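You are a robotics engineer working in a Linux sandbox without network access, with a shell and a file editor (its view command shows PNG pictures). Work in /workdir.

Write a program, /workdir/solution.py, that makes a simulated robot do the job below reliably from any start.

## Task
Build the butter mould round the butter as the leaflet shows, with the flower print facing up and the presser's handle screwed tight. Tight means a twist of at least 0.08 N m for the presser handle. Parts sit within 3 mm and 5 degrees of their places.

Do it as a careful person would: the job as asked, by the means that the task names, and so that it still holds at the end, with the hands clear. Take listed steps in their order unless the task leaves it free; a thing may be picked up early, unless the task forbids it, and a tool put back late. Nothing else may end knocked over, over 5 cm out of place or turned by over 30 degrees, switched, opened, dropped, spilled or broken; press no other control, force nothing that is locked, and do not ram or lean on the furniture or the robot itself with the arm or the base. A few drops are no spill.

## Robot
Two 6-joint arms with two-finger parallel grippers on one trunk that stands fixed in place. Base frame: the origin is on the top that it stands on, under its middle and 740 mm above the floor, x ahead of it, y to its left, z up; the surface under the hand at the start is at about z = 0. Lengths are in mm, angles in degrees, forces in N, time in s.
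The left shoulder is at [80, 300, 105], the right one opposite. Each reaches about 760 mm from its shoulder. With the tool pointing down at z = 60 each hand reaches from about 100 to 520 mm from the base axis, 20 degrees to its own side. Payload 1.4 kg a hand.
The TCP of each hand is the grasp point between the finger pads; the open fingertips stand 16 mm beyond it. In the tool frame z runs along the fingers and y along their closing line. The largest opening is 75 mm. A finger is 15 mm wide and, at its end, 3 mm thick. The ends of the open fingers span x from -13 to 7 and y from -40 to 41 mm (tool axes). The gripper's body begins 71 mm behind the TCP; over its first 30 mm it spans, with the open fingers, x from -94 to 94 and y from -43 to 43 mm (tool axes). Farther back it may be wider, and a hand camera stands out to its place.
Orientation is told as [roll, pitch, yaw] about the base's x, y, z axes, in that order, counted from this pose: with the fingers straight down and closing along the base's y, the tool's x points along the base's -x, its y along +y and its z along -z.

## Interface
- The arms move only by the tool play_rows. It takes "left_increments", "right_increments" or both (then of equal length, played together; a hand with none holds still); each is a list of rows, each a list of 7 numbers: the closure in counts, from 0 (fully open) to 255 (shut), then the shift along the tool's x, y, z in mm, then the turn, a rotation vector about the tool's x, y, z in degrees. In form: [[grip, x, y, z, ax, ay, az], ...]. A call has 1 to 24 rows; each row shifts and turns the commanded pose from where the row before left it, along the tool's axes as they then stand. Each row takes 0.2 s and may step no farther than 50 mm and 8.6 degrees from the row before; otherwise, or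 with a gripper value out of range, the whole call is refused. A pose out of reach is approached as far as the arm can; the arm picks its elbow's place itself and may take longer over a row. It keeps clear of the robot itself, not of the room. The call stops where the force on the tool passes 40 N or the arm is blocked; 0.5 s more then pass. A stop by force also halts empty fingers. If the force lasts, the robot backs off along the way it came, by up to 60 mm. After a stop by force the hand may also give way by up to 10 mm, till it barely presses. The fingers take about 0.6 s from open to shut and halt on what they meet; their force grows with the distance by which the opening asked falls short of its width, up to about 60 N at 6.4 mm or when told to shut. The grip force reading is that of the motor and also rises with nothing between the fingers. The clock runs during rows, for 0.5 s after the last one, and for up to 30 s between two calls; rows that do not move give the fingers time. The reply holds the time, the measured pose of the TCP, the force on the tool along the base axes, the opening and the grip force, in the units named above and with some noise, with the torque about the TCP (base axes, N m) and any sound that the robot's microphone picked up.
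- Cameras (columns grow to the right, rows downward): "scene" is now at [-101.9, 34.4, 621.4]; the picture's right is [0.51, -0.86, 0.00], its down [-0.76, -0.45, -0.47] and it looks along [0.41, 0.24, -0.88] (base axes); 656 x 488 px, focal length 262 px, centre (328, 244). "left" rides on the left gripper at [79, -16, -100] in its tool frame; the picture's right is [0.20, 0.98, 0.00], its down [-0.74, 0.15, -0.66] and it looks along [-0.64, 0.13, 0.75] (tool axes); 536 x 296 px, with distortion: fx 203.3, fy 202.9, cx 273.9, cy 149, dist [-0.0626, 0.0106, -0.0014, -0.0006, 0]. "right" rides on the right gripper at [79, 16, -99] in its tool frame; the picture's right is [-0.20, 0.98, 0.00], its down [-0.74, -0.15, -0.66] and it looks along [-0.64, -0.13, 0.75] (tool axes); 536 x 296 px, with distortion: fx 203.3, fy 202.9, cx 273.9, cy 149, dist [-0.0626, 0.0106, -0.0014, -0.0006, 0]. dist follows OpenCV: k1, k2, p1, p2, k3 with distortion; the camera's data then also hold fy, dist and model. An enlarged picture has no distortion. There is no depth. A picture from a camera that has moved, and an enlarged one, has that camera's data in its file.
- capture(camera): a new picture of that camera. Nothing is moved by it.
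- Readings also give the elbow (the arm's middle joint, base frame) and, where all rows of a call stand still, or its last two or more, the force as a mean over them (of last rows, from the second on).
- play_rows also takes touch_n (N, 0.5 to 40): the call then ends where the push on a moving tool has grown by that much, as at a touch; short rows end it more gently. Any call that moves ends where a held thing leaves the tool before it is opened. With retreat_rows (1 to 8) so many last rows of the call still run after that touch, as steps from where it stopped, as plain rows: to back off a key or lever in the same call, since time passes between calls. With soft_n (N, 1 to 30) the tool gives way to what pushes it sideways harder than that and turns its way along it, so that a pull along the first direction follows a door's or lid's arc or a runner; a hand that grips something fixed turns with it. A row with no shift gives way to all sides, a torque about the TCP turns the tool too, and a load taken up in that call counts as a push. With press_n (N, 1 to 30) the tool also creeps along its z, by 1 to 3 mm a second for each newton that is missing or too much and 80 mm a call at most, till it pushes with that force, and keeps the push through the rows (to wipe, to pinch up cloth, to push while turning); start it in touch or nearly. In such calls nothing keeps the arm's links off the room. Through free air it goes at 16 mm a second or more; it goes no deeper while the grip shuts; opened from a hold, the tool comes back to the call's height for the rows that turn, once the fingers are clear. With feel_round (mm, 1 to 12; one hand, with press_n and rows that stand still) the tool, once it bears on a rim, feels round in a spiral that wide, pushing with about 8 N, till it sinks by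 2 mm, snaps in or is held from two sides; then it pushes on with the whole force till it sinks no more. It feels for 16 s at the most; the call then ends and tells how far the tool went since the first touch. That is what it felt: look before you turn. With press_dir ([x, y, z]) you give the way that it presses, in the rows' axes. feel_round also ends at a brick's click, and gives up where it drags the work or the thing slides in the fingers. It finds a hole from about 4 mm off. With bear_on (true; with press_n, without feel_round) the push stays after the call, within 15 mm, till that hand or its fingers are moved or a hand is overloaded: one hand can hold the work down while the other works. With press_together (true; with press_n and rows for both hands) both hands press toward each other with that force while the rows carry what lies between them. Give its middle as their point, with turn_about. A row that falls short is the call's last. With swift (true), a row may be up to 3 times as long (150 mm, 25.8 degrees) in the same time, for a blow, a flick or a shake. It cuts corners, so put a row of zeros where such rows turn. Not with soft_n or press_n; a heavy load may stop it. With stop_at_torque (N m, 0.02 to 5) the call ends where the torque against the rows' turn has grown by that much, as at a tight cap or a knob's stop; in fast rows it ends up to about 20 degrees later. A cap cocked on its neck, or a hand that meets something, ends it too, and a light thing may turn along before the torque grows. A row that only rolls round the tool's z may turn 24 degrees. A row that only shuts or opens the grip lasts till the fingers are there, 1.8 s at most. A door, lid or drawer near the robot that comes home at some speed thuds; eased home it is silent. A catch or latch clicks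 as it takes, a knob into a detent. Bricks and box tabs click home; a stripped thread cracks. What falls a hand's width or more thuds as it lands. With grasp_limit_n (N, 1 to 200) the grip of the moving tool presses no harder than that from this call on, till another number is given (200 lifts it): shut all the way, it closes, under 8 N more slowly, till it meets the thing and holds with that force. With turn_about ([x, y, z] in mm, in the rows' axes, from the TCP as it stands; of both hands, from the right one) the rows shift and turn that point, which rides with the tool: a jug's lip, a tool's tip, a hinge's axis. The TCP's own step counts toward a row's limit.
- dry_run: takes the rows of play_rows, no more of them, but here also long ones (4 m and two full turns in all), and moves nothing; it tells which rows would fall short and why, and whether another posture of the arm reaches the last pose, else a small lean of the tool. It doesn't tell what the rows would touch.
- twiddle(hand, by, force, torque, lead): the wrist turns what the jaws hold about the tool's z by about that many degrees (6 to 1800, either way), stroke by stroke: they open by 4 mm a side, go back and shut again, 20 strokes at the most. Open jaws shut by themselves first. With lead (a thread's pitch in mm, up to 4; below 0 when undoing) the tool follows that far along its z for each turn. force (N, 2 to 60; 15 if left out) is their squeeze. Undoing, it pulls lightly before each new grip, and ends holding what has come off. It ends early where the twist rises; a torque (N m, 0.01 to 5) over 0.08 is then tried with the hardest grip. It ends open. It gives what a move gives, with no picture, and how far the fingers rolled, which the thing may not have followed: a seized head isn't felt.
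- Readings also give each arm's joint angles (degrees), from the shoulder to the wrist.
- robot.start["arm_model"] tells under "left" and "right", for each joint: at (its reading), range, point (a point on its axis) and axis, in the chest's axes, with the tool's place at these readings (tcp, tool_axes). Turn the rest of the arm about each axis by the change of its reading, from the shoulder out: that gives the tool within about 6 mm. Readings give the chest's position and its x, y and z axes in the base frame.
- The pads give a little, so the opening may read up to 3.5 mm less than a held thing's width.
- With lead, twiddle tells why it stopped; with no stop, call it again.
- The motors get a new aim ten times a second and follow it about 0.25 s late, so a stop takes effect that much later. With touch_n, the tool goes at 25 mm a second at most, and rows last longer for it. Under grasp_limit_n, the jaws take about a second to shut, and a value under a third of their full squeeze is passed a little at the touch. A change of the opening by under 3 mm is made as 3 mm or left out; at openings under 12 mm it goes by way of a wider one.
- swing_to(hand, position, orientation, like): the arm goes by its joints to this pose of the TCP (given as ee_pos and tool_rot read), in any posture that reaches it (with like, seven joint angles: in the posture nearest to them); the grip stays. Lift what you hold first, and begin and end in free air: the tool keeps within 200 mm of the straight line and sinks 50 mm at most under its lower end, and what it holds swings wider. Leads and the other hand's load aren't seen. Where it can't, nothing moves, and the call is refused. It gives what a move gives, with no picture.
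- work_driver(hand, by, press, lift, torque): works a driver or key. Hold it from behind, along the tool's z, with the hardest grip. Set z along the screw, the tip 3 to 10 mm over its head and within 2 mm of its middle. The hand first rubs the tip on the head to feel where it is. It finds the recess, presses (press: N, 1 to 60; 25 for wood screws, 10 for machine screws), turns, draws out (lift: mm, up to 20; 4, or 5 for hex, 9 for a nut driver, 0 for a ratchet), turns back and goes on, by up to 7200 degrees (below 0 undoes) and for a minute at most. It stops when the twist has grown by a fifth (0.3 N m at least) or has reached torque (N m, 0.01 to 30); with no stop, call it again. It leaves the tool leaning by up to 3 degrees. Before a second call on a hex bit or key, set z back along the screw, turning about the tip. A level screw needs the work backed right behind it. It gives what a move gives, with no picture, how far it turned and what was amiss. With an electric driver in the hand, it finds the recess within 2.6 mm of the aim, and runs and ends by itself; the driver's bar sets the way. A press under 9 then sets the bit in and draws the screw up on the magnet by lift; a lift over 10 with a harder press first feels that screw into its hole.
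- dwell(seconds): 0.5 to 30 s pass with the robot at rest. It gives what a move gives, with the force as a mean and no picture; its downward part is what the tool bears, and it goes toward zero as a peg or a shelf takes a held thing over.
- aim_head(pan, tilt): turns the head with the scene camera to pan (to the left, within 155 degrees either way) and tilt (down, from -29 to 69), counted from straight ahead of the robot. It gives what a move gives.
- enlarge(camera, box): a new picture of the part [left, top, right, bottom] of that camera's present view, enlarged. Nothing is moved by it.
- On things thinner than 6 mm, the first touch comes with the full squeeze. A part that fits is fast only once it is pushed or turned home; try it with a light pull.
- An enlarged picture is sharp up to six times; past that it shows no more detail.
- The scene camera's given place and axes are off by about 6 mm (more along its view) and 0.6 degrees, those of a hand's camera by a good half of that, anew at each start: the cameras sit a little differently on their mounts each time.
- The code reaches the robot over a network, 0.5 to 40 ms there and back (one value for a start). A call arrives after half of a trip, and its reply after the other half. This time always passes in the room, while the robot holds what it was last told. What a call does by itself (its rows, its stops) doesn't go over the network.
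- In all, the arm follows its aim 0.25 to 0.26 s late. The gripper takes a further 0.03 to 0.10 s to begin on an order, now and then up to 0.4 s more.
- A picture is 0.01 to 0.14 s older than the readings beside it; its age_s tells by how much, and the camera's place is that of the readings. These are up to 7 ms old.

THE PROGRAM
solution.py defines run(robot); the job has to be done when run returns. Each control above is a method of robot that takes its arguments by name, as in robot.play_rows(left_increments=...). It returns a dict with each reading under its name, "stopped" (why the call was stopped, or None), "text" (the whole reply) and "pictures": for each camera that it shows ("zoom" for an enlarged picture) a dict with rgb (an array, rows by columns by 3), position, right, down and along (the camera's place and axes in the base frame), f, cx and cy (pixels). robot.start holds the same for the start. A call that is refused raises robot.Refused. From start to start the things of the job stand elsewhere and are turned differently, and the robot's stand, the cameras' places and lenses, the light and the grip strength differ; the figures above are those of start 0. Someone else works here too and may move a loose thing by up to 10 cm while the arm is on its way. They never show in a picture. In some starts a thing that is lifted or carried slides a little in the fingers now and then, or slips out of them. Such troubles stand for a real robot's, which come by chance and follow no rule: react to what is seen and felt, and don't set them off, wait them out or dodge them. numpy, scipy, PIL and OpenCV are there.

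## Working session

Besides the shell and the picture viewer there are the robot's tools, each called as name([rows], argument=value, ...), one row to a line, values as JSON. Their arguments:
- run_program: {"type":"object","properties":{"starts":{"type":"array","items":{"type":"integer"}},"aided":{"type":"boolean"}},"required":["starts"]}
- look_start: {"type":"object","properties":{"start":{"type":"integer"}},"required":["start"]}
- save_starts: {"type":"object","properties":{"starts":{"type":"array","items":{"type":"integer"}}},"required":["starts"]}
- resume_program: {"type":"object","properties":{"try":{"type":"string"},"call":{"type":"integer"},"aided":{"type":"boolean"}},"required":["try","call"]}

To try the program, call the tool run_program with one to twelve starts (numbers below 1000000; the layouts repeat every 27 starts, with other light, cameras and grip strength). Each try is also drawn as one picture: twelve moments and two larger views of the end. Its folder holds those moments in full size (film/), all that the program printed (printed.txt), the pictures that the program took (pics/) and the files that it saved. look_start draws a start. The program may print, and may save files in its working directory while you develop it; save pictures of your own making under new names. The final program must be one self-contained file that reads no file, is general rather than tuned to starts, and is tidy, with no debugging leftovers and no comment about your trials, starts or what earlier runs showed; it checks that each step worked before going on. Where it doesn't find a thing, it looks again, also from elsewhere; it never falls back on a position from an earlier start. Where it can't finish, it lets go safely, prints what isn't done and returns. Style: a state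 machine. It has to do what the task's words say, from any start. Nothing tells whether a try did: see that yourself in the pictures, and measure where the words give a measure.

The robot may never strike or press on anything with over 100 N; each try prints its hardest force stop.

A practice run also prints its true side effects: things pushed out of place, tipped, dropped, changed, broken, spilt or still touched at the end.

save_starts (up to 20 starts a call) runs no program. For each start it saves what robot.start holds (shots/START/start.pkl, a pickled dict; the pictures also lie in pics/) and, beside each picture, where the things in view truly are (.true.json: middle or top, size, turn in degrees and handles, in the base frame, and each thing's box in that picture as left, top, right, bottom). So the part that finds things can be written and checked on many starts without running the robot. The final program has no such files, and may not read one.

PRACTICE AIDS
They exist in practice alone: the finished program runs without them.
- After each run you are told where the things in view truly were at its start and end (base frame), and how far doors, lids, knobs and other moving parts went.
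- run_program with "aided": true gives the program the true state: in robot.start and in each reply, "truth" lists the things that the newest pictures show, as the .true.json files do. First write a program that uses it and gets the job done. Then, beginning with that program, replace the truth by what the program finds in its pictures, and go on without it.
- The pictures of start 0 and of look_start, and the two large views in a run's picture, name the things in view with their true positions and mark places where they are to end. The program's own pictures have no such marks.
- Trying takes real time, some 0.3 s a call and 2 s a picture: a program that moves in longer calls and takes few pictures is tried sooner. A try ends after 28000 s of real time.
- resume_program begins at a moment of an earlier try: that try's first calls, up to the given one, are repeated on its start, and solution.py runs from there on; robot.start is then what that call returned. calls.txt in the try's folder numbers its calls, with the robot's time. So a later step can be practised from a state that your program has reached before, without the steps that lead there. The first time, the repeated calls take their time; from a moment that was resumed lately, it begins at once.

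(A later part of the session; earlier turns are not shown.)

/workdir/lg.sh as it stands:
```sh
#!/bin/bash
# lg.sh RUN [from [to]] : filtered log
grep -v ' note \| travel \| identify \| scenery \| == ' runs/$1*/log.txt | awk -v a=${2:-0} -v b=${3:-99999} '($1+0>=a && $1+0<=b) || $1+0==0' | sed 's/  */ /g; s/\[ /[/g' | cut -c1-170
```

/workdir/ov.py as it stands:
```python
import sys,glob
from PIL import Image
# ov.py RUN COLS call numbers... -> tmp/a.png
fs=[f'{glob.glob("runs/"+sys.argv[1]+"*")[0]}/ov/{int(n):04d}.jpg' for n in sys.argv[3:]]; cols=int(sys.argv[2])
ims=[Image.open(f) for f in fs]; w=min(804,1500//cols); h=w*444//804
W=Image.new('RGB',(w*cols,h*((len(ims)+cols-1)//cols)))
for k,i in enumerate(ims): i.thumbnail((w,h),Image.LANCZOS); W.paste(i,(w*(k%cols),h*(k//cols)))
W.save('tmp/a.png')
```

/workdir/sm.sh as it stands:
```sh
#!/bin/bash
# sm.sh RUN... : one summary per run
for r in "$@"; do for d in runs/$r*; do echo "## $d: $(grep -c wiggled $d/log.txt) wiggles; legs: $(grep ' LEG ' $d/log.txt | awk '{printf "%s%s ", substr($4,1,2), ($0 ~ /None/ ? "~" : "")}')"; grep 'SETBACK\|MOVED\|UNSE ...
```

run_program(starts=[27,28,29,30,31,32,33,35])

```text
start 27: the program ran to its end; ended at 317 s after 281 calls; force stops 0; side effects: none; picture: runs/022_start27/film.png
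truly, at the start (base frame, mm): butter mould base middle [431.0, 371.0, 18.0], turned -9.0 degrees; flower print plate middle [83.0, 105.0, 6.0], turned -102.0 degrees; chilled butter block middle [480.0, 195.0, 24.0], turned -103.0 degrees; grooved side board middle [220.0, 466.0, 46.0], turned -122.0 degrees; end board middle [118.0, 475.0, 42.0], turned -32.0 degrees; clamping yoke middle [367.0, 770.0, 21.0], turned 70.0 degrees; grooved side board middle [181.0, 490.0, 46.0], turned -122.0 degrees; end board middle [167.0, 554.0, 42.0], turned -32.0 degrees; clamping yoke middle [242.0, 655.0, 21.0], turned -59.0 degrees; presser plate middle [168.0, -52.0, 15.0], turned 24.0 degrees; presser handle middle [343.0, -37.0, 17.0], turned -58.0 degrees; milk setting bowl middle [538.0, -160.0, 42.0], turned -94.0 degrees; butter saucer middle [311.0, 88.0, 6.0], turned -94.0 degrees; leaflet middle [682.0, 300.0, 133.0], turned -94.0 degrees; board rack middle [181.0, 490.0, 11.0], turned -122.0 degrees
truly, at the end (base frame, mm): butter mould base middle [431.0, 371.0, 18.0], turned -9.0 degrees; chilled butter block middle [431.0, 371.0, 64.0], turned 171.0 degrees; grooved side board middle [436.0, 405.0, 58.0], turned -9.0 degrees; end board middle [372.0, 552.0, 6.0], turned 60.0 degrees; clamping yoke middle [367.0, 770.0, 21.0], turned 70.0 degrees; grooved side board middle [417.0, 333.0, 62.0], turned 171.0 degrees; end board middle [372.0, 383.0, 66.0], turned -8.0 degrees; clamping yoke middle [242.0, 655.0, 21.0], turned -59.0 degrees; presser plate middle [168.0, -52.0, 15.0], turned 24.0 degrees; presser handle middle [343.0, -37.0, 17.0], turned -58.0 degrees; board rack middle [182.0, 490.0, 11.0], turned -122.0 degrees; cream crock middle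 [621.0, 786.0, 97.0], turned -94.0 degrees; leaflet middle [682.0, 300.0, 133.0], turned -94.0 degrees
Not done: end B, yoke A, yoke B, presser, handle (the end 2 is not where it was put).

start 28: the program ran to its end; ended at 697 s after 559 calls; force stops 0; side effects: none; picture: runs/022_start28/film.png
truly, at the start (base frame, mm): butter mould base middle [309.0, 75.0, 18.0], turned -98.0 degrees; flower print plate middle [182.0, -327.0, 6.0], turned -25.0 degrees; chilled butter block middle [238.0, -162.0, 28.0], turned -111.0 degrees; grooved side board middle [416.0, 346.0, 46.0], turned -99.0 degrees; end board middle [318.0, 314.0, 42.0], turned -9.0 degrees; clamping yoke middle [345.0, 550.0, 21.0], turned -129.0 degrees; grooved side board middle [371.0, 353.0, 46.0], turned -99.0 degrees; end board middle [333.0, 406.0, 42.0], turned -9.0 degrees; clamping yoke middle [517.0, 483.0, 21.0], turned -102.0 degrees; presser plate middle [115.0, 10.0, 15.0], turned 73.0 degrees; presser handle middle [396.0, -113.0, 17.0], turned 37.0 degrees; milk setting bowl middle [444.0, -456.0, 42.0], turned -105.0 degrees; butter saucer middle [238.0, -162.0, 6.0], turned -111.0 degrees; leaflet middle [586.0, -85.0, 133.0], turned -101.0 degrees; board rack middle [371.0, 353.0, 11.0], turned -99.0 degrees
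truly, at the end (base frame, mm): butter mould base middle [309.0, 75.0, 18.0], turned -98.0 degrees; grooved side board middle [341.0, 71.0, 58.0], turned -98.0 degrees; end board middle [302.0, 14.0, 62.0], turned -98.0 degrees; clamping yoke middle [321.0, 157.0, 87.0], turned -98.0 degrees; grooved side board middle [278.0, 79.0, 58.0], turned 82.0 degrees; end board middle [319.0, 136.0, 62.0], turned -98.0 degrees; clamping yoke middle [298.0, -7.0, 87.0], turned -98.0 degrees; presser plate middle [310.0, 77.0, 103.0], turned 83.0 degrees; presser handle middle [310.0, 77.0, 130.0], turned 7.0 degrees
Not done: handle (no handle is in sight).

start 29: the program ran to its end; ended at 204 s after 163 calls; force stops 0; side effects: none; picture: runs/022_start29/film.png
truly, at the start (base frame, mm): butter mould base middle [401.0, 66.0, 18.0], turned -155.0 degrees; flower print plate middle [137.0, -109.0, 6.0], turned 170.0 degrees; chilled butter block middle [338.0, -191.0, 28.0], turned -82.0 degrees; grooved side board middle [368.0, 398.0, 46.0], turned -93.0 degrees; end board middle [274.0, 355.0, 42.0], turned -3.0 degrees; clamping yoke middle [453.0, 494.0, 21.0], turned -172.0 degrees; grooved side board middle [322.0, 400.0, 46.0], turned -93.0 degrees; end board middle [278.0, 449.0, 42.0], turned -3.0 degrees; clamping yoke middle [364.0, 561.0, 21.0], turned 37.0 degrees; presser plate middle [208.0, -382.0, 15.0], turned -151.0 degrees; presser handle middle [374.0, -370.0, 17.0], turned -23.0 degrees; butter saucer middle [338.0, -191.0, 6.0], turned -82.0 degrees; board rack middle [322.0, 400.0, 11.0], turned -93.0 degrees; milk setting bowl middle [592.0, -390.0, 42.0], turned -92.0 degrees; cream crock middle [642.0, 559.0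, 97.0], turned -92.0 degrees
truly, at the end (base frame, mm): butter mould base middle [401.0, 66.0, 18.0], turned -155.0 degrees; flower print plate middle [401.0, 66.0, 34.0], turned -156.0 degrees; chilled butter block middle [400.0, 65.0, 64.0], turned 25.0 degrees; grooved side board middle [415.0, 37.0, 58.0], turned -155.0 degrees; end board middle [274.0, 355.0, 42.0], turned -3.0 degrees; clamping yoke middle [453.0, 494.0, 21.0], turned -172.0 degrees; grooved side board middle [388.0, 95.0, 58.0], turned 25.0 degrees; end board middle [278.0, 449.0, 42.0], turned -3.0 degrees; clamping yoke middle [364.0, 561.0, 21.0], turned 37.0 degrees; presser plate middle [208.0, -382.0, 15.0], turned -151.0 degrees; presser handle middle [374.0, -370.0, 17.0], turned -23.0 degrees
Not done: side A, end A, end B, yoke A, yoke B, presser, handle (no side is in sight).

start 30: the program ran to its end; ended at 210 s after 169 calls; force stops 0; side effects: bm butter broken; picture: runs/022_start30/film.png
truly, at the start (base frame, mm): butter mould base middle [398.0, -45.0, 18.0], turned -11.0 degrees; flower print plate middle [119.0, -172.0, 6.0], turned 173.0 degrees; chilled butter block middle [194.0, 60.0, 24.0], turned 63.0 degrees; grooved side board middle [461.0, 156.0, 46.0], turned -114.0 degrees; end board middle [358.0, 150.0, 42.0], turned -24.0 degrees; clamping yoke middle [418.0, 333.0, 21.0], turned -71.0 degrees; grooved side board middle [419.0, 175.0, 46.0], turned -114.0 degrees; end board middle [396.0, 236.0, 42.0], turned -24.0 degrees; presser plate middle [160.0, -415.0, 15.0], turned 62.0 degrees; presser handle middle [348.0, -429.0, 17.0], turned -117.0 degrees; butter saucer middle [333.0, -264.0, 6.0], turned -91.0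 degrees; board rack middle [419.0, 175.0, 11.0], turned -114.0 degrees; cream crock middle [606.0, 449.0, 97.0], turned -91.0 degrees; milk setting bowl middle [573.0, -500.0, 42.0], turned -91.0 degrees; leaflet middle [655.0, -58.0, 133.0], turned -92.0 degrees
truly, at the end (base frame, mm): butter mould base middle [398.0, -45.0, 18.0], turned -11.0 degrees; flower print plate middle [399.0, -44.0, 34.0], turned 169.0 degrees; chilled butter block middle [190.0, 62.0, 24.0], turned 63.0 degrees; grooved side board middle [461.0, 156.0, 46.0], turned -114.0 degrees; grooved side board middle [419.0, 175.0, 46.0], turned -114.0 degrees; clamping yoke middle [191.0, 431.0, 21.0], turned 107.0 degrees; presser plate middle [160.0, -415.0, 15.0], turned 62.0 degrees; presser handle middle [348.0, -429.0, 17.0], turned -117.0 degrees; butter saucer middle [333.0, -264.0, 6.0], turned -91.0 degrees
Not done: butter, side A, side B, end A, end B, yoke A, yoke B, presser, handle (the fingers missed the butter).

start 31: the program ran to its end; ended at 417 s after 307 calls; force stops 0; side effects: bm end1 is still touched; picture: runs/022_start31/film.png
truly, at the start (base frame, mm): butter mould base middle [300.0, -52.0, 18.0], turned -79.0 degrees; flower print plate middle [125.0, -114.0, 6.0], turned 102.0 degrees; chilled butter block middle [483.0, -107.0, 24.0], turned -139.0 degrees; grooved side board middle [380.0, 219.0, 46.0], turned -74.0 degrees; end board middle [304.0, 149.0, 42.0], turned 16.0 degrees; clamping yoke middle [14.0, 159.0, 21.0], turned 45.0 degrees; grooved side board middle [336.0, 206.0, 46.0], turned -74.0 degrees; end board middle [279.0, 239.0, 42.0], turned 16.0 degrees; clamping yoke middle [306.0, 400.0, 21.0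], turned -82.0 degrees; presser plate middle [450.0, -443.0, 15.0], turned 136.0 degrees; presser handle middle [253.0, -307.0, 17.0], turned -124.0 degrees; butter saucer middle [398.0, -287.0, 6.0], turned -81.0 degrees; board rack middle [336.0, 206.0, 11.0], turned -74.0 degrees; cream crock middle [539.0, 464.0, 97.0], turned -81.0 degrees; milk setting bowl middle [675.0, -476.0, 42.0], turned -81.0 degrees; leaflet middle [682.0, 81.0, 133.0], turned -82.0 degrees
truly, at the end (base frame, mm): butter mould base middle [300.0, -52.0, 18.0], turned -79.0 degrees; flower print plate middle [300.0, -53.0, 34.0], turned 101.0 degrees; chilled butter block middle [302.0, -53.0, 64.0], turned -79.0 degrees; grooved side board middle [269.0, -58.0, 58.0], turned 101.0 degrees; end board middle [303.0, 149.0, 42.0], turned 15.0 degrees; clamping yoke middle [14.0, 159.0, 21.0], turned 45.0 degrees; grooved side board middle [332.0, -46.0, 58.0], turned -79.0 degrees; end board middle [304.0, -111.0, 130.0], turned 100.0 degrees; clamping yoke middle [306.0, 400.0, 21.0], turned -82.0 degrees; presser plate middle [450.0, -443.0, 15.0], turned 136.0 degrees; presser handle middle [253.0, -307.0, 17.0], turned -124.0 degrees; butter saucer middle [398.0, -287.0, 6.0], turned -81.0 degrees; board rack middle [335.0, 206.0, 11.0], turned -75.0 degrees; leaflet middle [682.0, 81.0, 133.0], turned -82.0 degrees
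Not done: end A, end B, yoke A, yoke B, presser, handle (the end 1 does not go in).

start 32: the program ran to its end; ended at 318 s after 262 calls; force stops 0; side effects: bm end1 is still touched; picture: runs/022_start32/film.png
truly, at the start (base frame, mm): butter mould base middle [335.0, -59.0, 18.0], turned -2.0 degrees; flower print plate middle [182.0, -191.0, 6.0], turned -172.0 degrees; chilled butter block middle [438.0, -198.0, 24.0], turned -33.0 degrees; grooved side board middle [275.0, 170.0, 46.0], turned -99.0 degrees; end board middle [177.0, 138.0, 42.0], turned -9.0 degrees; clamping yoke middle [416.0, 333.0, 21.0], turned -83.0 degrees; grooved side board middle [229.0, 177.0, 46.0], turned -99.0 degrees; end board middle [191.0, 231.0, 42.0], turned -9.0 degrees; clamping yoke middle [386.0, 213.0, 21.0], turned -170.0 degrees; presser plate middle [263.0, -444.0, 15.0], turned -2.0 degrees; presser handle middle [409.0, -402.0, 17.0], turned 73.0 degrees; butter saucer middle [367.0, -286.0, 6.0], turned -85.0 degrees; board rack middle [229.0, 177.0, 11.0], turned -99.0 degrees; cream crock middle [604.0, 412.0, 97.0], turned -89.0 degrees; leaflet middle [616.0, -154.0, 133.0], turned -92.0 degrees; milk setting bowl middle [611.0, -538.0, 42.0], turned -89.0 degrees
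truly, at the end (base frame, mm): butter mould base middle [335.0, -59.0, 18.0], turned -2.0 degrees; chilled butter block middle [333.0, -59.0, 64.0], turned -2.0 degrees; grooved side board middle [336.0, -28.0, 58.0], turned -2.0 degrees; end board middle [273.0, -58.0, 62.0], turned -2.0 degrees; grooved side board middle [334.0, -98.0, 58.0], turned 178.0 degrees; end board middle [274.0, -59.0, 164.0], turned -1.0 degrees; clamping yoke middle [386.0, 213.0, 21.0], turned -170.0 degrees; presser plate middle [263.0, -444.0, 15.0], turned -2.0 degrees; presser handle middle [409.0, -402.0, 17.0], turned 73.0 degrees; board rack middle [229.0, 177.0, 11.0], turned -99.0 degrees; butter saucer middle [367.0, -287.0, 6.0], turned -84.0 degrees; leaflet middle [616.0, -154.0, 133.0], turned -92.0 degrees
Not done: end A, end B, yoke A, yoke B, presser, handle (the base is not under the hand).

start 33: the program ran to its end; ended at 45 s after 539 calls; force stops 0; side effects: none; picture: runs/022_start33/film.png
truly, at the start (base frame, mm): butter mould base middle [391.0, 300.0, 18.0], turned -12.0 degrees; flower print plate middle [31.0, 143.0, 6.0], turned -149.0 degrees; chilled butter block middle [180.0, 218.0, 24.0], turned -60.0 degrees; grooved side board middle [363.0, 528.0, 46.0], turned -125.0 degrees; end board middle [261.0, 542.0, 42.0], turned -35.0 degrees; clamping yoke middle [140.0, 638.0, 21.0], turned -6.0 degrees; grooved side board middle [325.0, 554.0, 46.0], turned -125.0 degrees; end board middle [315.0, 619.0, 42.0], turned -35.0 degrees; clamping yoke middle [308.0, 703.0, 21.0], turned -108.0 degrees; presser plate middle [181.0, -155.0, 15.0], turned 21.0 degrees; presser handle middle [403.0, 104.0, 17.0], turned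 97.0 degrees; milk setting bowl middle [501.0, -244.0, 42.0], turned -96.0 degrees; leaflet middle [646.0, 222.0, 133.0], turned -93.0 degrees; board rack middle [325.0, 554.0, 11.0], turned -125.0 degrees; butter saucer middle [280.0, 9.0, 6.0], turned -96.0 degrees
truly, at the end (base frame, mm): butter mould base middle [391.0, 300.0, 18.0], turned -12.0 degrees; flower print plate middle [31.0, 143.0, 6.0], turned -149.0 degrees; chilled butter block middle [180.0, 218.0, 24.0], turned -60.0 degrees; grooved side board middle [363.0, 528.0, 46.0], turned -125.0 degrees; end board middle [261.0, 542.0, 42.0], turned -35.0 degrees; clamping yoke middle [140.0, 638.0, 21.0], turned -6.0 degrees; grooved side board middle [325.0, 554.0, 46.0], turned -125.0 degrees; end board middle [315.0, 619.0, 42.0], turned -35.0 degrees; clamping yoke middle [308.0, 703.0, 21.0], turned -108.0 degrees; presser plate middle [181.0, -155.0, 15.0], turned 21.0 degrees; presser handle middle [403.0, 104.0, 17.0], turned 97.0 degrees
Not done: plate, butter, side A, side B, end A, end B, yoke A, yoke B, presser, handle (the plate is out of reach).

start 35: the program ran to its end; ended at 165 s after 146 calls; force stops 0; side effects: none; picture: runs/022_start35/film.png
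truly, at the start (base frame, mm): butter mould base middle [492.0, 172.0, 18.0], turned -175.0 degrees; flower print plate middle [267.0, 42.0, 6.0], turned -102.0 degrees; chilled butter block middle [192.0, 86.0, 24.0], turned 63.0 degrees; grooved side board middle [461.0, 492.0, 46.0], turned -105.0 degrees; end board middle [360.0, 470.0, 42.0], turned -15.0 degrees; clamping yoke middle [148.0, 438.0, 21.0], turned -141.0 degrees; grooved side board middle [417.0, 504.0, 46.0], turned -105.0 degrees; end board middle [385.0, 561.0, 42.0], turned -15.0 degrees; clamping yoke middle [558.0, 560.0, 21.0], turned 168.0 degrees; presser plate middle [100.0, -71.0, 15.0], turned -11.0 degrees; presser handle middle [265.0, -203.0, 17.0], turned 8.0 degrees; milk setting bowl middle [550.0, -294.0, 42.0], turned -102.0 degrees; board rack middle [417.0, 504.0, 11.0], turned -105.0 degrees; butter saucer middle [359.0, -18.0, 6.0], turned -102.0 degrees
truly, at the end (base frame, mm): butter mould base middle [492.0, 172.0, 18.0], turned -175.0 degrees; flower print plate middle [492.0, 173.0, 34.0], turned 5.0 degrees; chilled butter block middle [492.0, 174.0, 64.0], turned -174.0 degrees; grooved side board middle [251.0, 675.0, 6.0], turned 149.0 degrees; end board middle [360.0, 470.0, 42.0], turned -15.0 degrees; clamping yoke middle [148.0, 438.0, 21.0], turned -141.0 degrees; grooved side board middle [495.0, 140.0, 58.0], turned -175.0 degrees; end board middle [385.0, 561.0, 42.0], turned -15.0 degrees; clamping yoke middle [558.0, 560.0, 21.0], turned 168.0 degrees; presser plate middle [100.0, -71.0, 15.0], turned -11.0 degrees; presser handle middle [265.0, -203.0, 17.0], turned 8.0 degrees
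Not done: side A, end A, end B, yoke A, yoke B, presser, handle (no side is in sight).
```

```bash
cd /workdir
./sm.sh 022 | cut -c1-170
```

```text
## runs/022_start27: 0 wiggles; legs: pl pl bu si si~ si en en en en~ en en~ 
 236 241 SETBACK the base is not under the hand
 239 246 SETBACK the base is not under the hand
 267 292 SETBACK the base is not under the hand
 281 316 CHECK end 2 False [-0.59 -2.87 0. 0. 0. 0. ]
 281 316 SETBACK the end 2 is not where it was put
 281 316 END real 496.54 cpu 38.98
## runs/022_start28: 0 wiggles; legs: pl~ pl~ pl bu si si si si en en yo yo pr ha~ ha~ ha~ ha ha 
 539 675 STOPPED play_rows stopped in row 9 (left hand): the held thing left the tool; the commanded pose is now the measured one
 539 675 SETBACK the left arm stopped: stopped in row 9 (left hand): the held thing left the tool; the commanded pose is now the measured one
 547 687 SETBACK no handle is in sight
 554 693 SETBACK no handle is in sight
 559 693 SETBACK no handle is in sight
 559 693 END real 1038.35 cpu 82.10
## runs/022_start29: 0 wiggles; legs: pl pl bu si si 
 120 142 CHECK side 2 False [-0. -0. -0. -0. 0. 0.]
 120 142 SETBACK the side 2 is not where it was put
 156 190 SETBACK no side is in sight
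 161 203 SETBACK no side is in sight
 162 203 SETBACK no side is in sight
 163 203 SETBACK no side is in sight
 163 203 END real 295.08 cpu 19.67
## runs/022_start30: 0 wiggles; legs: pl pl pl bu bu bu bu 
 121 105 SETBACK the fingers missed the butter
 137 140 SETBACK the fingers missed the butter
 153 174 SETBACK the fingers missed the butter
 169 210 SETBACK the fingers missed the butter
 169 210 END real 240.77 cpu 14.35
## runs/022_start31: 12 wiggles; legs: pl pl bu bu bu bu bu si si si en en en en 
 74 103 SETBACK the fingers missed the butter
 107 152 SETBACK the butter does not sit right
 241 334 SETBACK the end 1 does not go in
 263 361 SETBACK the end 1 does not go in
 285 389 SETBACK the end 1 does not go in
 307 417 SETBACK the end 1 does not go in
 307 417 END real 646.06 cpu 55.23
## runs/022_start32: 0 wiggles; legs: pl pl bu si si si si en en en~ en en~ en 
 192 205 CHECK end 2 False [-0.01 0. -0. -0. 0. 0.01]
 192 205 SETBACK the end 2 is not where it was put
 210 239 SETBACK the base is not under the hand
 236 278 SETBACK the base is not under the hand
 262 318 SETBACK the base is not under the hand
 262 318 END real 454.67 cpu 37.37
## runs/022_start33: 0 wiggles; legs: 
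 152 28 SETBACK the plate is out of reach
 281 28 SETBACK the plate is out of reach
 410 28 SETBACK the plate is out of reach
 539 28 SETBACK the plate is out of reach
 539 28 END real 146.21 cpu 10.74
## runs/022_start35: 0 wiggles; legs: pl pl bu si si~ 
 140 157 STOPPED play_rows stopped in row 6 (left hand): the held thing left the tool; the commanded pose is now the measured one
 140 157 SETBACK the left arm stopped: stopped in row 6 (left hand): the held thing left the tool; the commanded pose is now the measured one
 144 165 SETBACK no side is in sight
 145 165 SETBACK no side is in sight
 146 165 SETBACK no side is in sight
 146 165 END real 243.60 cpu 18.52
```

```bash
cd /workdir; L(){ awk -v a=$2 -v b=$3 '$1>=a && $1<=b' runs/022_start$1/log.txt | grep -v ' == \| travel ' | sed 's/  */ /g; s/\[ /[/g' | cut -c1-130; }; echo 29; L 29 104 120 | grep -v 'note plate\|note butter'; echo 30;  grep ' grasp \[' runs/022_start3[01]/log.txt | sed 's/  */ /g' | head -12
```

```text
29
 104 132 note side 2 0.52 0.36 58 0.02 [-0.13 -0.04 -0.14 0.01 -0.01 -0.02] True
 104 132 note base 0.92 0.92 59 0.83 [0.3 0.32 -0.28 0.03 -0.05 0.01] True
 105 132 note side 2 0.54 0.33 105 0.13 [0.3 0.02 0.46 -0.02 -0.25 0.05] True
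 105 132 note base 0.96 0.95 95 0.90 [0.06 0.09 -0.22 0.06 0.02 0.02] True
 105 132 watch True [-1.24 6.34 20.11 0.59 0.33 -0.01] in hand [-0.68 0.04 -2.5 -0.01 -0.25 0.05]
 106 134 fk [0.52 1.37 15.82 0.43 -0.01 -0.12] [0.05 -0.15 0.95 -1.33 1.26 -0.21]
 107 134 note side 2 0.51 0.34 59 0.02 [-0.02 -0.02 -0.04 0.01 0.01 -0.01] True
 107 134 note base 0.93 0.92 59 0.17 [0.19 -0.03 -0.02 0. -0.03 0. ] True
 108 134 note side 2 0.51 0.28 106 0.02 [0.07 0.01 0.07 -0.02 -0.04 0. ] True
 108 134 note base 0.96 0.95 98 0.37 [-0.02 -0.06 -0.18 0.04 0.02 0. ] True
 108 134 watch True [-0.01 1.9 15.71 0.4 0.05 -0.14] in hand [-0.69 0.04 -2.47 -0.02 -0.21 0.05]
 109 135 fk [1.09 -1.08 11.41 -0.09 -0.17 -0.14] [0.03 -0.16 0.67 -0.92 1.18 -0.2 ]
 110 135 note side 2 0.55 0.37 59 0.02 [0.03 -0.01 -0.02 0.01 -0.02 0. ] True
 110 135 note base 0.93 0.93 58 0.24 [0.11 -0.05 0.21 -0.02 -0.01 -0.01] True
 111 135 note side 2 0.53 0.30 105 0.29 [-0.17 0.08 -0.15 0. 0.09 0. ] True
 111 135 note base 0.96 0.95 101 0.08 [0.03 0.02 -0. 0.02 0.04 -0.01] True
 111 135 watch True [0.38 -0.41 11.02 -0. -0. -0.14] in hand [-0.73 0.05 -2.39 -0. -0.28 0.03]
 112 137 pushed [0.83 -0.69 1.35 -0.17 -0.21 -0.13] [1.2, 0.5, 0.3]
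 114 138 note side 2 0.33 0.28 42 0.02 [0.05 -0.01 -0.01 0.01 -0.04 0. ] False
 114 138 note side 2 0.39 0.33 52 5.22 [11.56 0.05 13.13 0.12 -8.84 -0.11] True
 114 138 note base 0.93 0.92 60 0.05 [0.12 0.01 -0.02 0.01 -0.01 -0. ] True
 115 138 note side 2 0.43 0.38 89 0.69 [0.64 0.25 0.92 0.08 -0.81 0.08] True
 115 138 note base 0.95 0.94 108 1.50 [-0.31 -0.2 -0.29 0.04 0.08 0. ] True
 115 138 watch True [12.2 -0.01 14.55 -0.04 -9.77 0.02] in hand [0.33 -0.02 -2.95 0.17 9.38 0.06]
 119 142 note base 0.91 0.90 56 1.00 [0.57 0.47 0.19 0.02 -0.07 0.02] True
 119 142 note side 2 0.36 0.39 43 4.18 [0.36 -0.97 0.01 2.67 0.2 0.26] False
 120 142 note base 0.95 0.95 103 0.99 [0.47 0.1 0.12 -0.02 -0.01 0.06] True
 120 142 note side 2 0.34 0.29 78 3.86 [0.31 -0.89 0.27 2.57 0.44 0.2 ] False
 120 142 CHECK side 2 False [-0. -0. -0. -0. 0. 0.]
 120 142 SETBACK the side 2 is not where it was put
30
runs/022_start30/log.txt: 89 74 grasp [ 0.64 -0.51 -0.02 0.01 0.04 0.31] 49.10 53.10
runs/022_start30/log.txt: 120 104 grasp [-0.54 0.39 0.4 0.01 0.05 0.08] 39.80 6.20
runs/022_start30/log.txt: 136 139 grasp [-0.98 0.05 -1.08 -0.28 -0.25 0.1 ] 40.70 3.70
runs/022_start30/log.txt: 152 173 grasp [-0.31 0.22 -0.16 -0.27 -0.13 -0.09] 41.10 1.60
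runs/022_start30/log.txt: 168 209 grasp [-0.7 1.07 -0.92 -0.49 0.03 0.11] 41.10 3.80
runs/022_start31/log.txt: 37 52 grasp [-0.01 -0.41 0.81 0.24 0.06 -0.04] 49.00 57.20
runs/022_start31/log.txt: 73 102 grasp [-0.47 0.24 -0.69 0.1 -0.25 0.05] 42.30 7.10
runs/022_start31/log.txt: 88 136 grasp [-0.48 0.3 -0.67 -0.1 -0.03 0.01] 43.90 2.60
runs/022_start31/log.txt: 121 186 grasp [-1.34 -0.45 -1.01 0.27 -0.08 0.04] 43.50 3.80
runs/022_start31/log.txt: 150 210 grasp [ 1.81 -0.6 2.19 -0.16 0.4 0.2 ] 11.60 57.10
runs/022_start31/log.txt: 183 255 grasp [ 0.85 -0.78 -1.12 0.2 0.25 0.19] 11.60 57.30
runs/022_start31/log.txt: 217 294 grasp [ 0.44 0.26 -0.28 0.23 -0.06 0.24] 10.50 56.70
```

```bash
cd /workdir; python3 ov.py 022_start29 2 110 111 119 120
```

```text
(no output)
```

View /workdir/tmp/a.png

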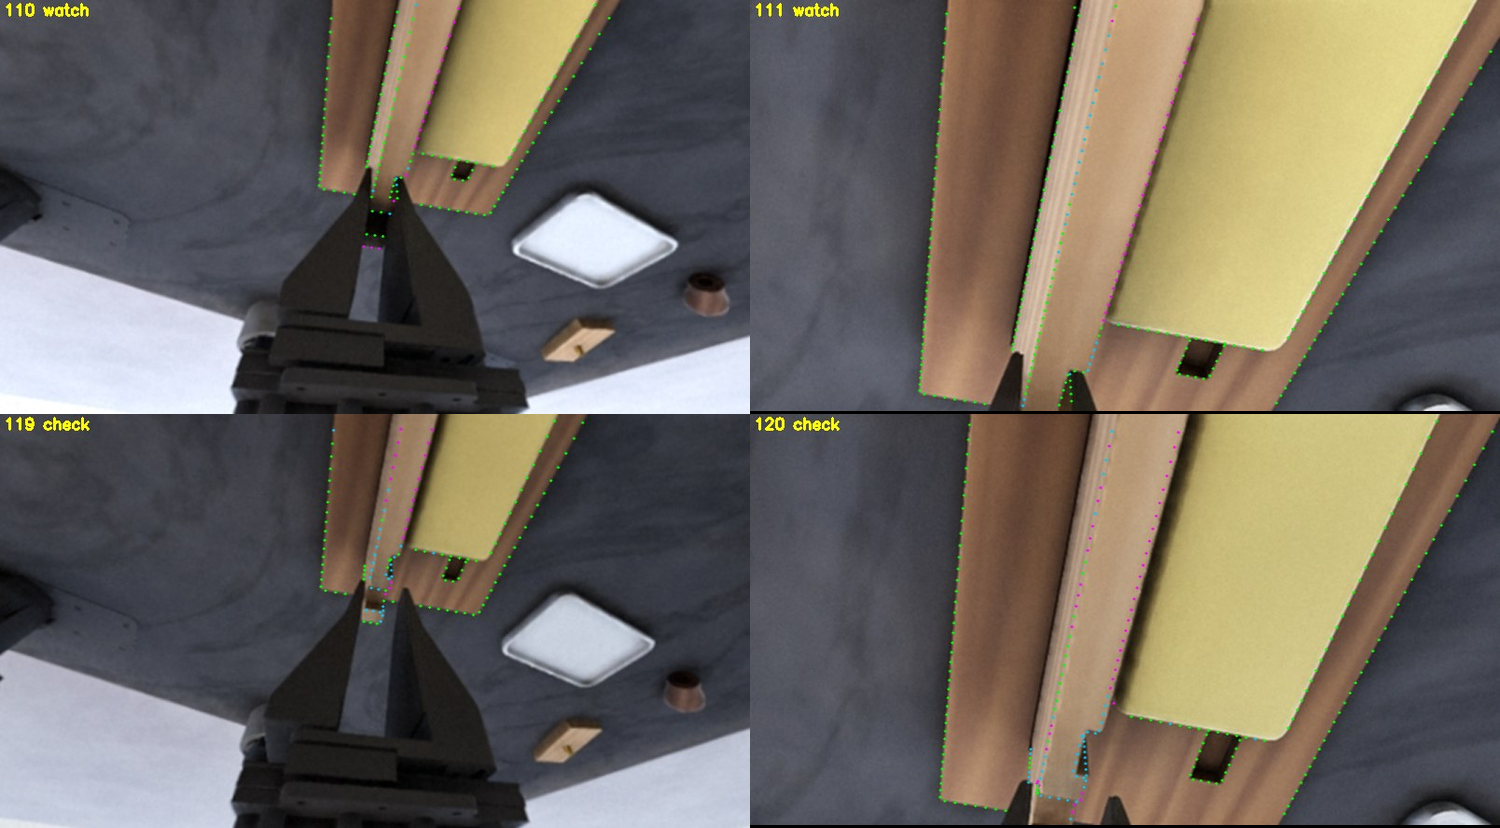

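```bash
cd /workdir; for s in 27 32; do echo "# $s"; ./lg.sh 022_start$s | grep -v ' fk \|allowed\|lens\|true_up' | awk '/LEG side/{f=1} f' | cut -c1-125 | head -42; done
```

```text
# 27
 105 103 LEG side 2 left side A lean 10.00 [-73.26 -0. 72.89] 0.23 [424.21 338.17 19.96]
 114 115 grasp [0.41 0.21 0.22 -0.3 -0.17 -0.13] 11.50 60.50
 120 123 watch True [1.24 5.15 25.16 0.07 -0.13 -0.23] in hand [-0.83 -0.06 0.56 -0.24 0.46 -0.07]
 123 125 watch True [0.11 0.57 14.83 -0.1 0.2 0.05] in hand [-0.96 -0.04 0.69 -0.22 0.48 -0.05]
 126 126 watch True [1.03 0.56 10.5 -0.04 -0.16 0.02] in hand [-0.99 -0.04 0.73 -0.21 0.59 -0.04]
 127 129 pushed [0.87 0.47 3.25 0.04 -0.2 0.08] [3.5, 0.1, 1.0]
 130 130 watch True [7.9 0.61 13.47 0.26 -6.28 0.05] in hand [-1.51 -0.12 -1.11 0.04 6.7 -0.06]
 135 133 CHECK side 2 True [-0.32 0.05 1.1 0.29 -1.37 -0.22]
 137 133 LEG side 1 left None lean 5.00 [-74.13 -0. 72.51] 3.63 [210. 135. 0.]
 146 144 grasp [-0.59 -0.09 0.13 0.04 -0.28 -0.29] 11.50 59.70
 151 152 watch True [-2.01 -1.35 8.75 -0.45 0.26 -0.11] in hand [-1.07 0.08 0.67 -0.03 -0.44 0.02]
 153 154 down [1.32 -1.27 1.01 0.03 -0.26 -0.25]
 158 157 CHECK side 1 True [0.34 -1.73 0.01 0.01 0.01 -0.2 ]
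 159 157 LEG side 1 left side B lean 5.00 [-75.87 0. 72.51] 0.23 [434.14 400.99 20. ]
 169 171 grasp [-0.12 0.58 0.09 0.05 -0.02 -0.01] 11.80 59.40
 176 182 watch True [-0.72 6.57 20.61 -0.26 0.17 0.03] in hand [-0.41 0.01 -1.18 -0.06 -0.13 0.13]
 179 184 watch True [-0.13 1.01 15.88 0.28 -0.17 0.38] in hand [-0.39 -0.02 -1.26 -0.12 -0.1 0.11]
 182 186 watch True [0.41 0.09 11.45 0.12 -0.17 0.26] in hand [-0.42 -0.03 -1.26 -0.16 -0.11 0.1 ]
 183 188 pushed [-0.8 0.09 4.52 -0.04 -0.07 0.19] [-0.4, 0.8, 2.2]
 186 189 watch True [0.03 -0.58 5.42 -0.03 -0.62 0.15] in hand [-0.28 -0.03 -1.28 -0.15 -0.67 0.05]
 191 193 CHECK side 1 True [-0.15 -0.24 -0.18 -0.07 -0.3 0.15]
 192 193 LEG end 1 left end A lean 10.00 [-1.74 0. 73.89] 0.45 [368.97 379.16 27.99]
 201 203 grasp [-1.05 0.04 -0.53 -0.08 -0.37 0.16] 10.20 59.90
 207 210 watch True [-0.79 2.82 81.67 0.28 -0.69 0.08] in hand [-2.55 -0.05 0.3 -0.19 -0.5 0.08]
 210 212 watch True [0.76 0.28 72.37 -0.36 -0.59 0.12] in hand [-2.52 -0.08 0.3 -0.19 -0.33 0.05]
 213 214 watch True [1.07 0.15 70.9 -0.05 -0.21 -0.09] in hand [-2.52 -0.09 0.26 -0.19 -0.24 0.02]
 214 216 pushed [0.02 0.27 61.42 0.06 -0.13 0.16] [1.7, 0.3, 1.1]
 217 218 watch True [-0.51 -0.02 5.96 0.35 0.77 -0.15] in hand [-1.86 -0.07 0.36 -0.19 -0.75 0.03]
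 222 222 CHECK end 1 True [-0.03 -0.26 1.14 0.49 -0.58 -0.93]
 223 222 LEG end 2 left end B lean -20.00 [3.42 0. 74.09] 1.38 [489.67 359.15 28.02]
 232 232 grasp [-0.34 -0.26 0.43 0.04 0.01 -0.09] 10.50 60.40
 236 241 SETBACK the base is not under the hand
 237 245 LEG end 2 left end B lean -20.66 [-3.08 0.01 74.96] 1.03 [489.44 359.08 28.03]
 239 246 SETBACK the base is not under the hand
 240 249 LEG end 2 left None lean -20.58 [-2.95 0.01 75.13] 4.26 [390. 585. 0.]
 246 263 watch True [0.36 2.03 18.13 0.58 -0.2 -0.11] in hand [0.06 0. -1.84 0.08 0.87 -0.04]
 248 266 down [0.01 0.76 1.87 0.59 -0.14 0.03]
 253 269 CHECK end 2 True [-2.04 -0.62 0.03 0.02 -0.01 0.4 ]
 253 269 LEG end 2 left end B lean -25.00 [4.23 0. 74.04] 1.19 [492.44 356.83 28.03]
 262 278 grasp [0.54 0.88 -1.12 0.33 -0.02 0.1 ] 10.50 59.30
 267 292 SETBACK the base is not under the hand
 268 296 LEG end 2 left None lean -25.13 [-4.4 -0. 71.71] 4.29 [390. 585. 0.]
# 32
 90 94 LEG side 2 right side B lean 15.00 [77.59 -0. 73.14] 0.33 [335.07 -87.28 19.97]
 99 106 grasp [1.57 -1.01 1.5 -0.1 0.04 0.16] 11.70 49.70
 106 115 watch True [-1.94 7.35 22.53 0.15 -0.14 -0.04] in hand [1.18 0.1 -0.37 0.28 -0.43 0.11]
 109 117 watch True [-0.04 -0.15 15.86 -0.25 0.12 0.05] in hand [1.26 0.13 -0.49 0.34 -0.48 0.09]
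 112 119 watch True [0.78 -0.68 10.73 -0.05 -0.07 0.05] in hand [1.25 0.14 -0.48 0.35 -0.5 0.1 ]
 113 121 pushed [-1.9 1.01 1.93 -0.06 -0.04 -0.3 ] [-0.7, 1.1, 0.7]
 116 122 watch True [-0.37 -0.17 1.83 -0.3 0.35 -0.09] in hand [1.28 0.15 -0.55 0.36 -0.61 0.1 ]
 121 126 CHECK side 2 True [0.31 -0.35 0.78 -0.37 -0.2 -0.31]
 121 126 LEG side 1 left side A lean 10.00 [-76.74 0. 72.89] 0.85 [336.56 -23.03 19.93]
 125 136 LEG side 1 left side A lean 10.00 [-76.74 0. 72.89] 0.45 [336.56 -23.03 19.93]
 130 146 LEG side 1 left side A lean 10.00 [-76.74 0. 72.89] 0.36 [336.68 -23.53 19.93]
 139 156 grasp [0.63 -0.5 -0.96 0.18 0.06 -0.11] 11.70 49.70
 145 164 watch True [-1.92 7.43 20.24 0.48 0.12 0.38] in hand [0.53 -0.03 -1.36 0.18 -0.37 0.29]
 148 166 watch True [-1.32 0.12 14.6 -0.04 0.06 0.29] in hand [0.53 -0.04 -1.4 0.14 -0.44 0.3 ]
 151 168 watch True [0.75 -0.61 10.66 -0.03 -0.17 0.29] in hand [0.54 -0.07 -1.48 0.11 -0.59 0.34]
 152 171 pushed [1.18 -0.79 3.43 -0.25 -0.33 0.13] [0.8, -3.5, 1.0]
 155 172 watch True [-0.1 -0.97 2.85 -0.17 -0.26 0.1 ] in hand [0.62 -0.08 -1.53 0.08 -0.65 0.35]
 160 176 CHECK side 1 True [-0.22 -0.44 0.45 -0.02 0.06 0.24]
 162 176 LEG end 2 left end B lean 20.00 [-3.42 0. 74.26] 0.65 [274.59 -54.13 27.92]
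 171 187 grasp [-0.3 -0.41 -1.25 -0.09 -0.05 0.04] 10.60 50.30
 177 192 watch True [-0.78 -1.75 77.79 -0.38 1.2 -0.17] in hand [-0.51 -0.02 -0.95 -0.27 -0.6 0.18]
 180 194 watch True [1.01 -1.69 75.27 -0.2 -0.18 0.01] in hand [-0.44 -0.03 -0.92 -0.28 -0.57 0.18]
 183 196 watch True [-0.63 -0.38 71.52 0.11 -0.03 -0.24] in hand [-0.49 -0.03 -0.83 -0.27 -0.46 0.19]
 184 198 pushed [-0.25 0.24 60.29 -0.04 0.01 -0.1 ] [2.5, -3.5, 0.8]
 187 201 watch True [0.28 -0.1 6.18 0.23 -0.37 0.2 ] in hand [-0.43 -0.03 -0.98 -0.26 -0.5 0.19]
 192 205 CHECK end 2 False [-0.01 0. -0. -0. 0. 0.01]
 192 205 SETBACK the end 2 is not where it was put
 197 218 LEG end 1 left end B lean 25.00 [-4.23 0. 74.25] 0.79 [275.03 -54.19 27.9 ]
 207 234 grasp [-0.83 0.87 -3.25 -1.07 0.01 -0.27] 10.60 49.90
 210 239 SETBACK the base is not under the hand
 211 242 LEG end 1 left None lean 25.54 [-4.64 -0.07 69.93] 3.65 [345. 585. 0.]
 216 253 watch True [-1.63 -1. 13.46 0.08 -0.01 -0.2 ] in hand [0.38 0.01 -1.06 0.12 0.01 0.18]
 218 255 down [0.45 -0.32 2.78 0.11 -0.19 0.09]
 223 258 CHECK end 1 True [0.92 -0.59 0.02 0.01 -0. 0.02]
 223 258 LEG end 1 left end B lean 25.00 [-4.23 0. 74.25] 0.47 [275.01 -54.2 27.89]
 232 266 grasp [-0.72 0.52 -1.39 -0.12 -0.19 0.09] 10.60 49.90
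 236 278 SETBACK the base is not under the hand
 237 281 LEG end 1 left None lean 25.02 [-4.73 -0.04 71.54] 3.66 [345. 585. 0.]
 242 292 watch True [-1.26 -1.29 9.61 -0. -0.13 -0.15] in hand [0.61 0.01 -0.86 0.09 -0.48 0.19]
 244 295 down [-0.19 -0.34 1.16 0.13 0.1 -0.08]
 249 298 CHECK end 1 True [-0.37 -1.2 0.03 -0. -0.01 -0.04]
 249 298 LEG end 1 left end B lean 20.00 [-3.42 0. 74.26] 0.47 [275.01 -54.2 27.89]
```

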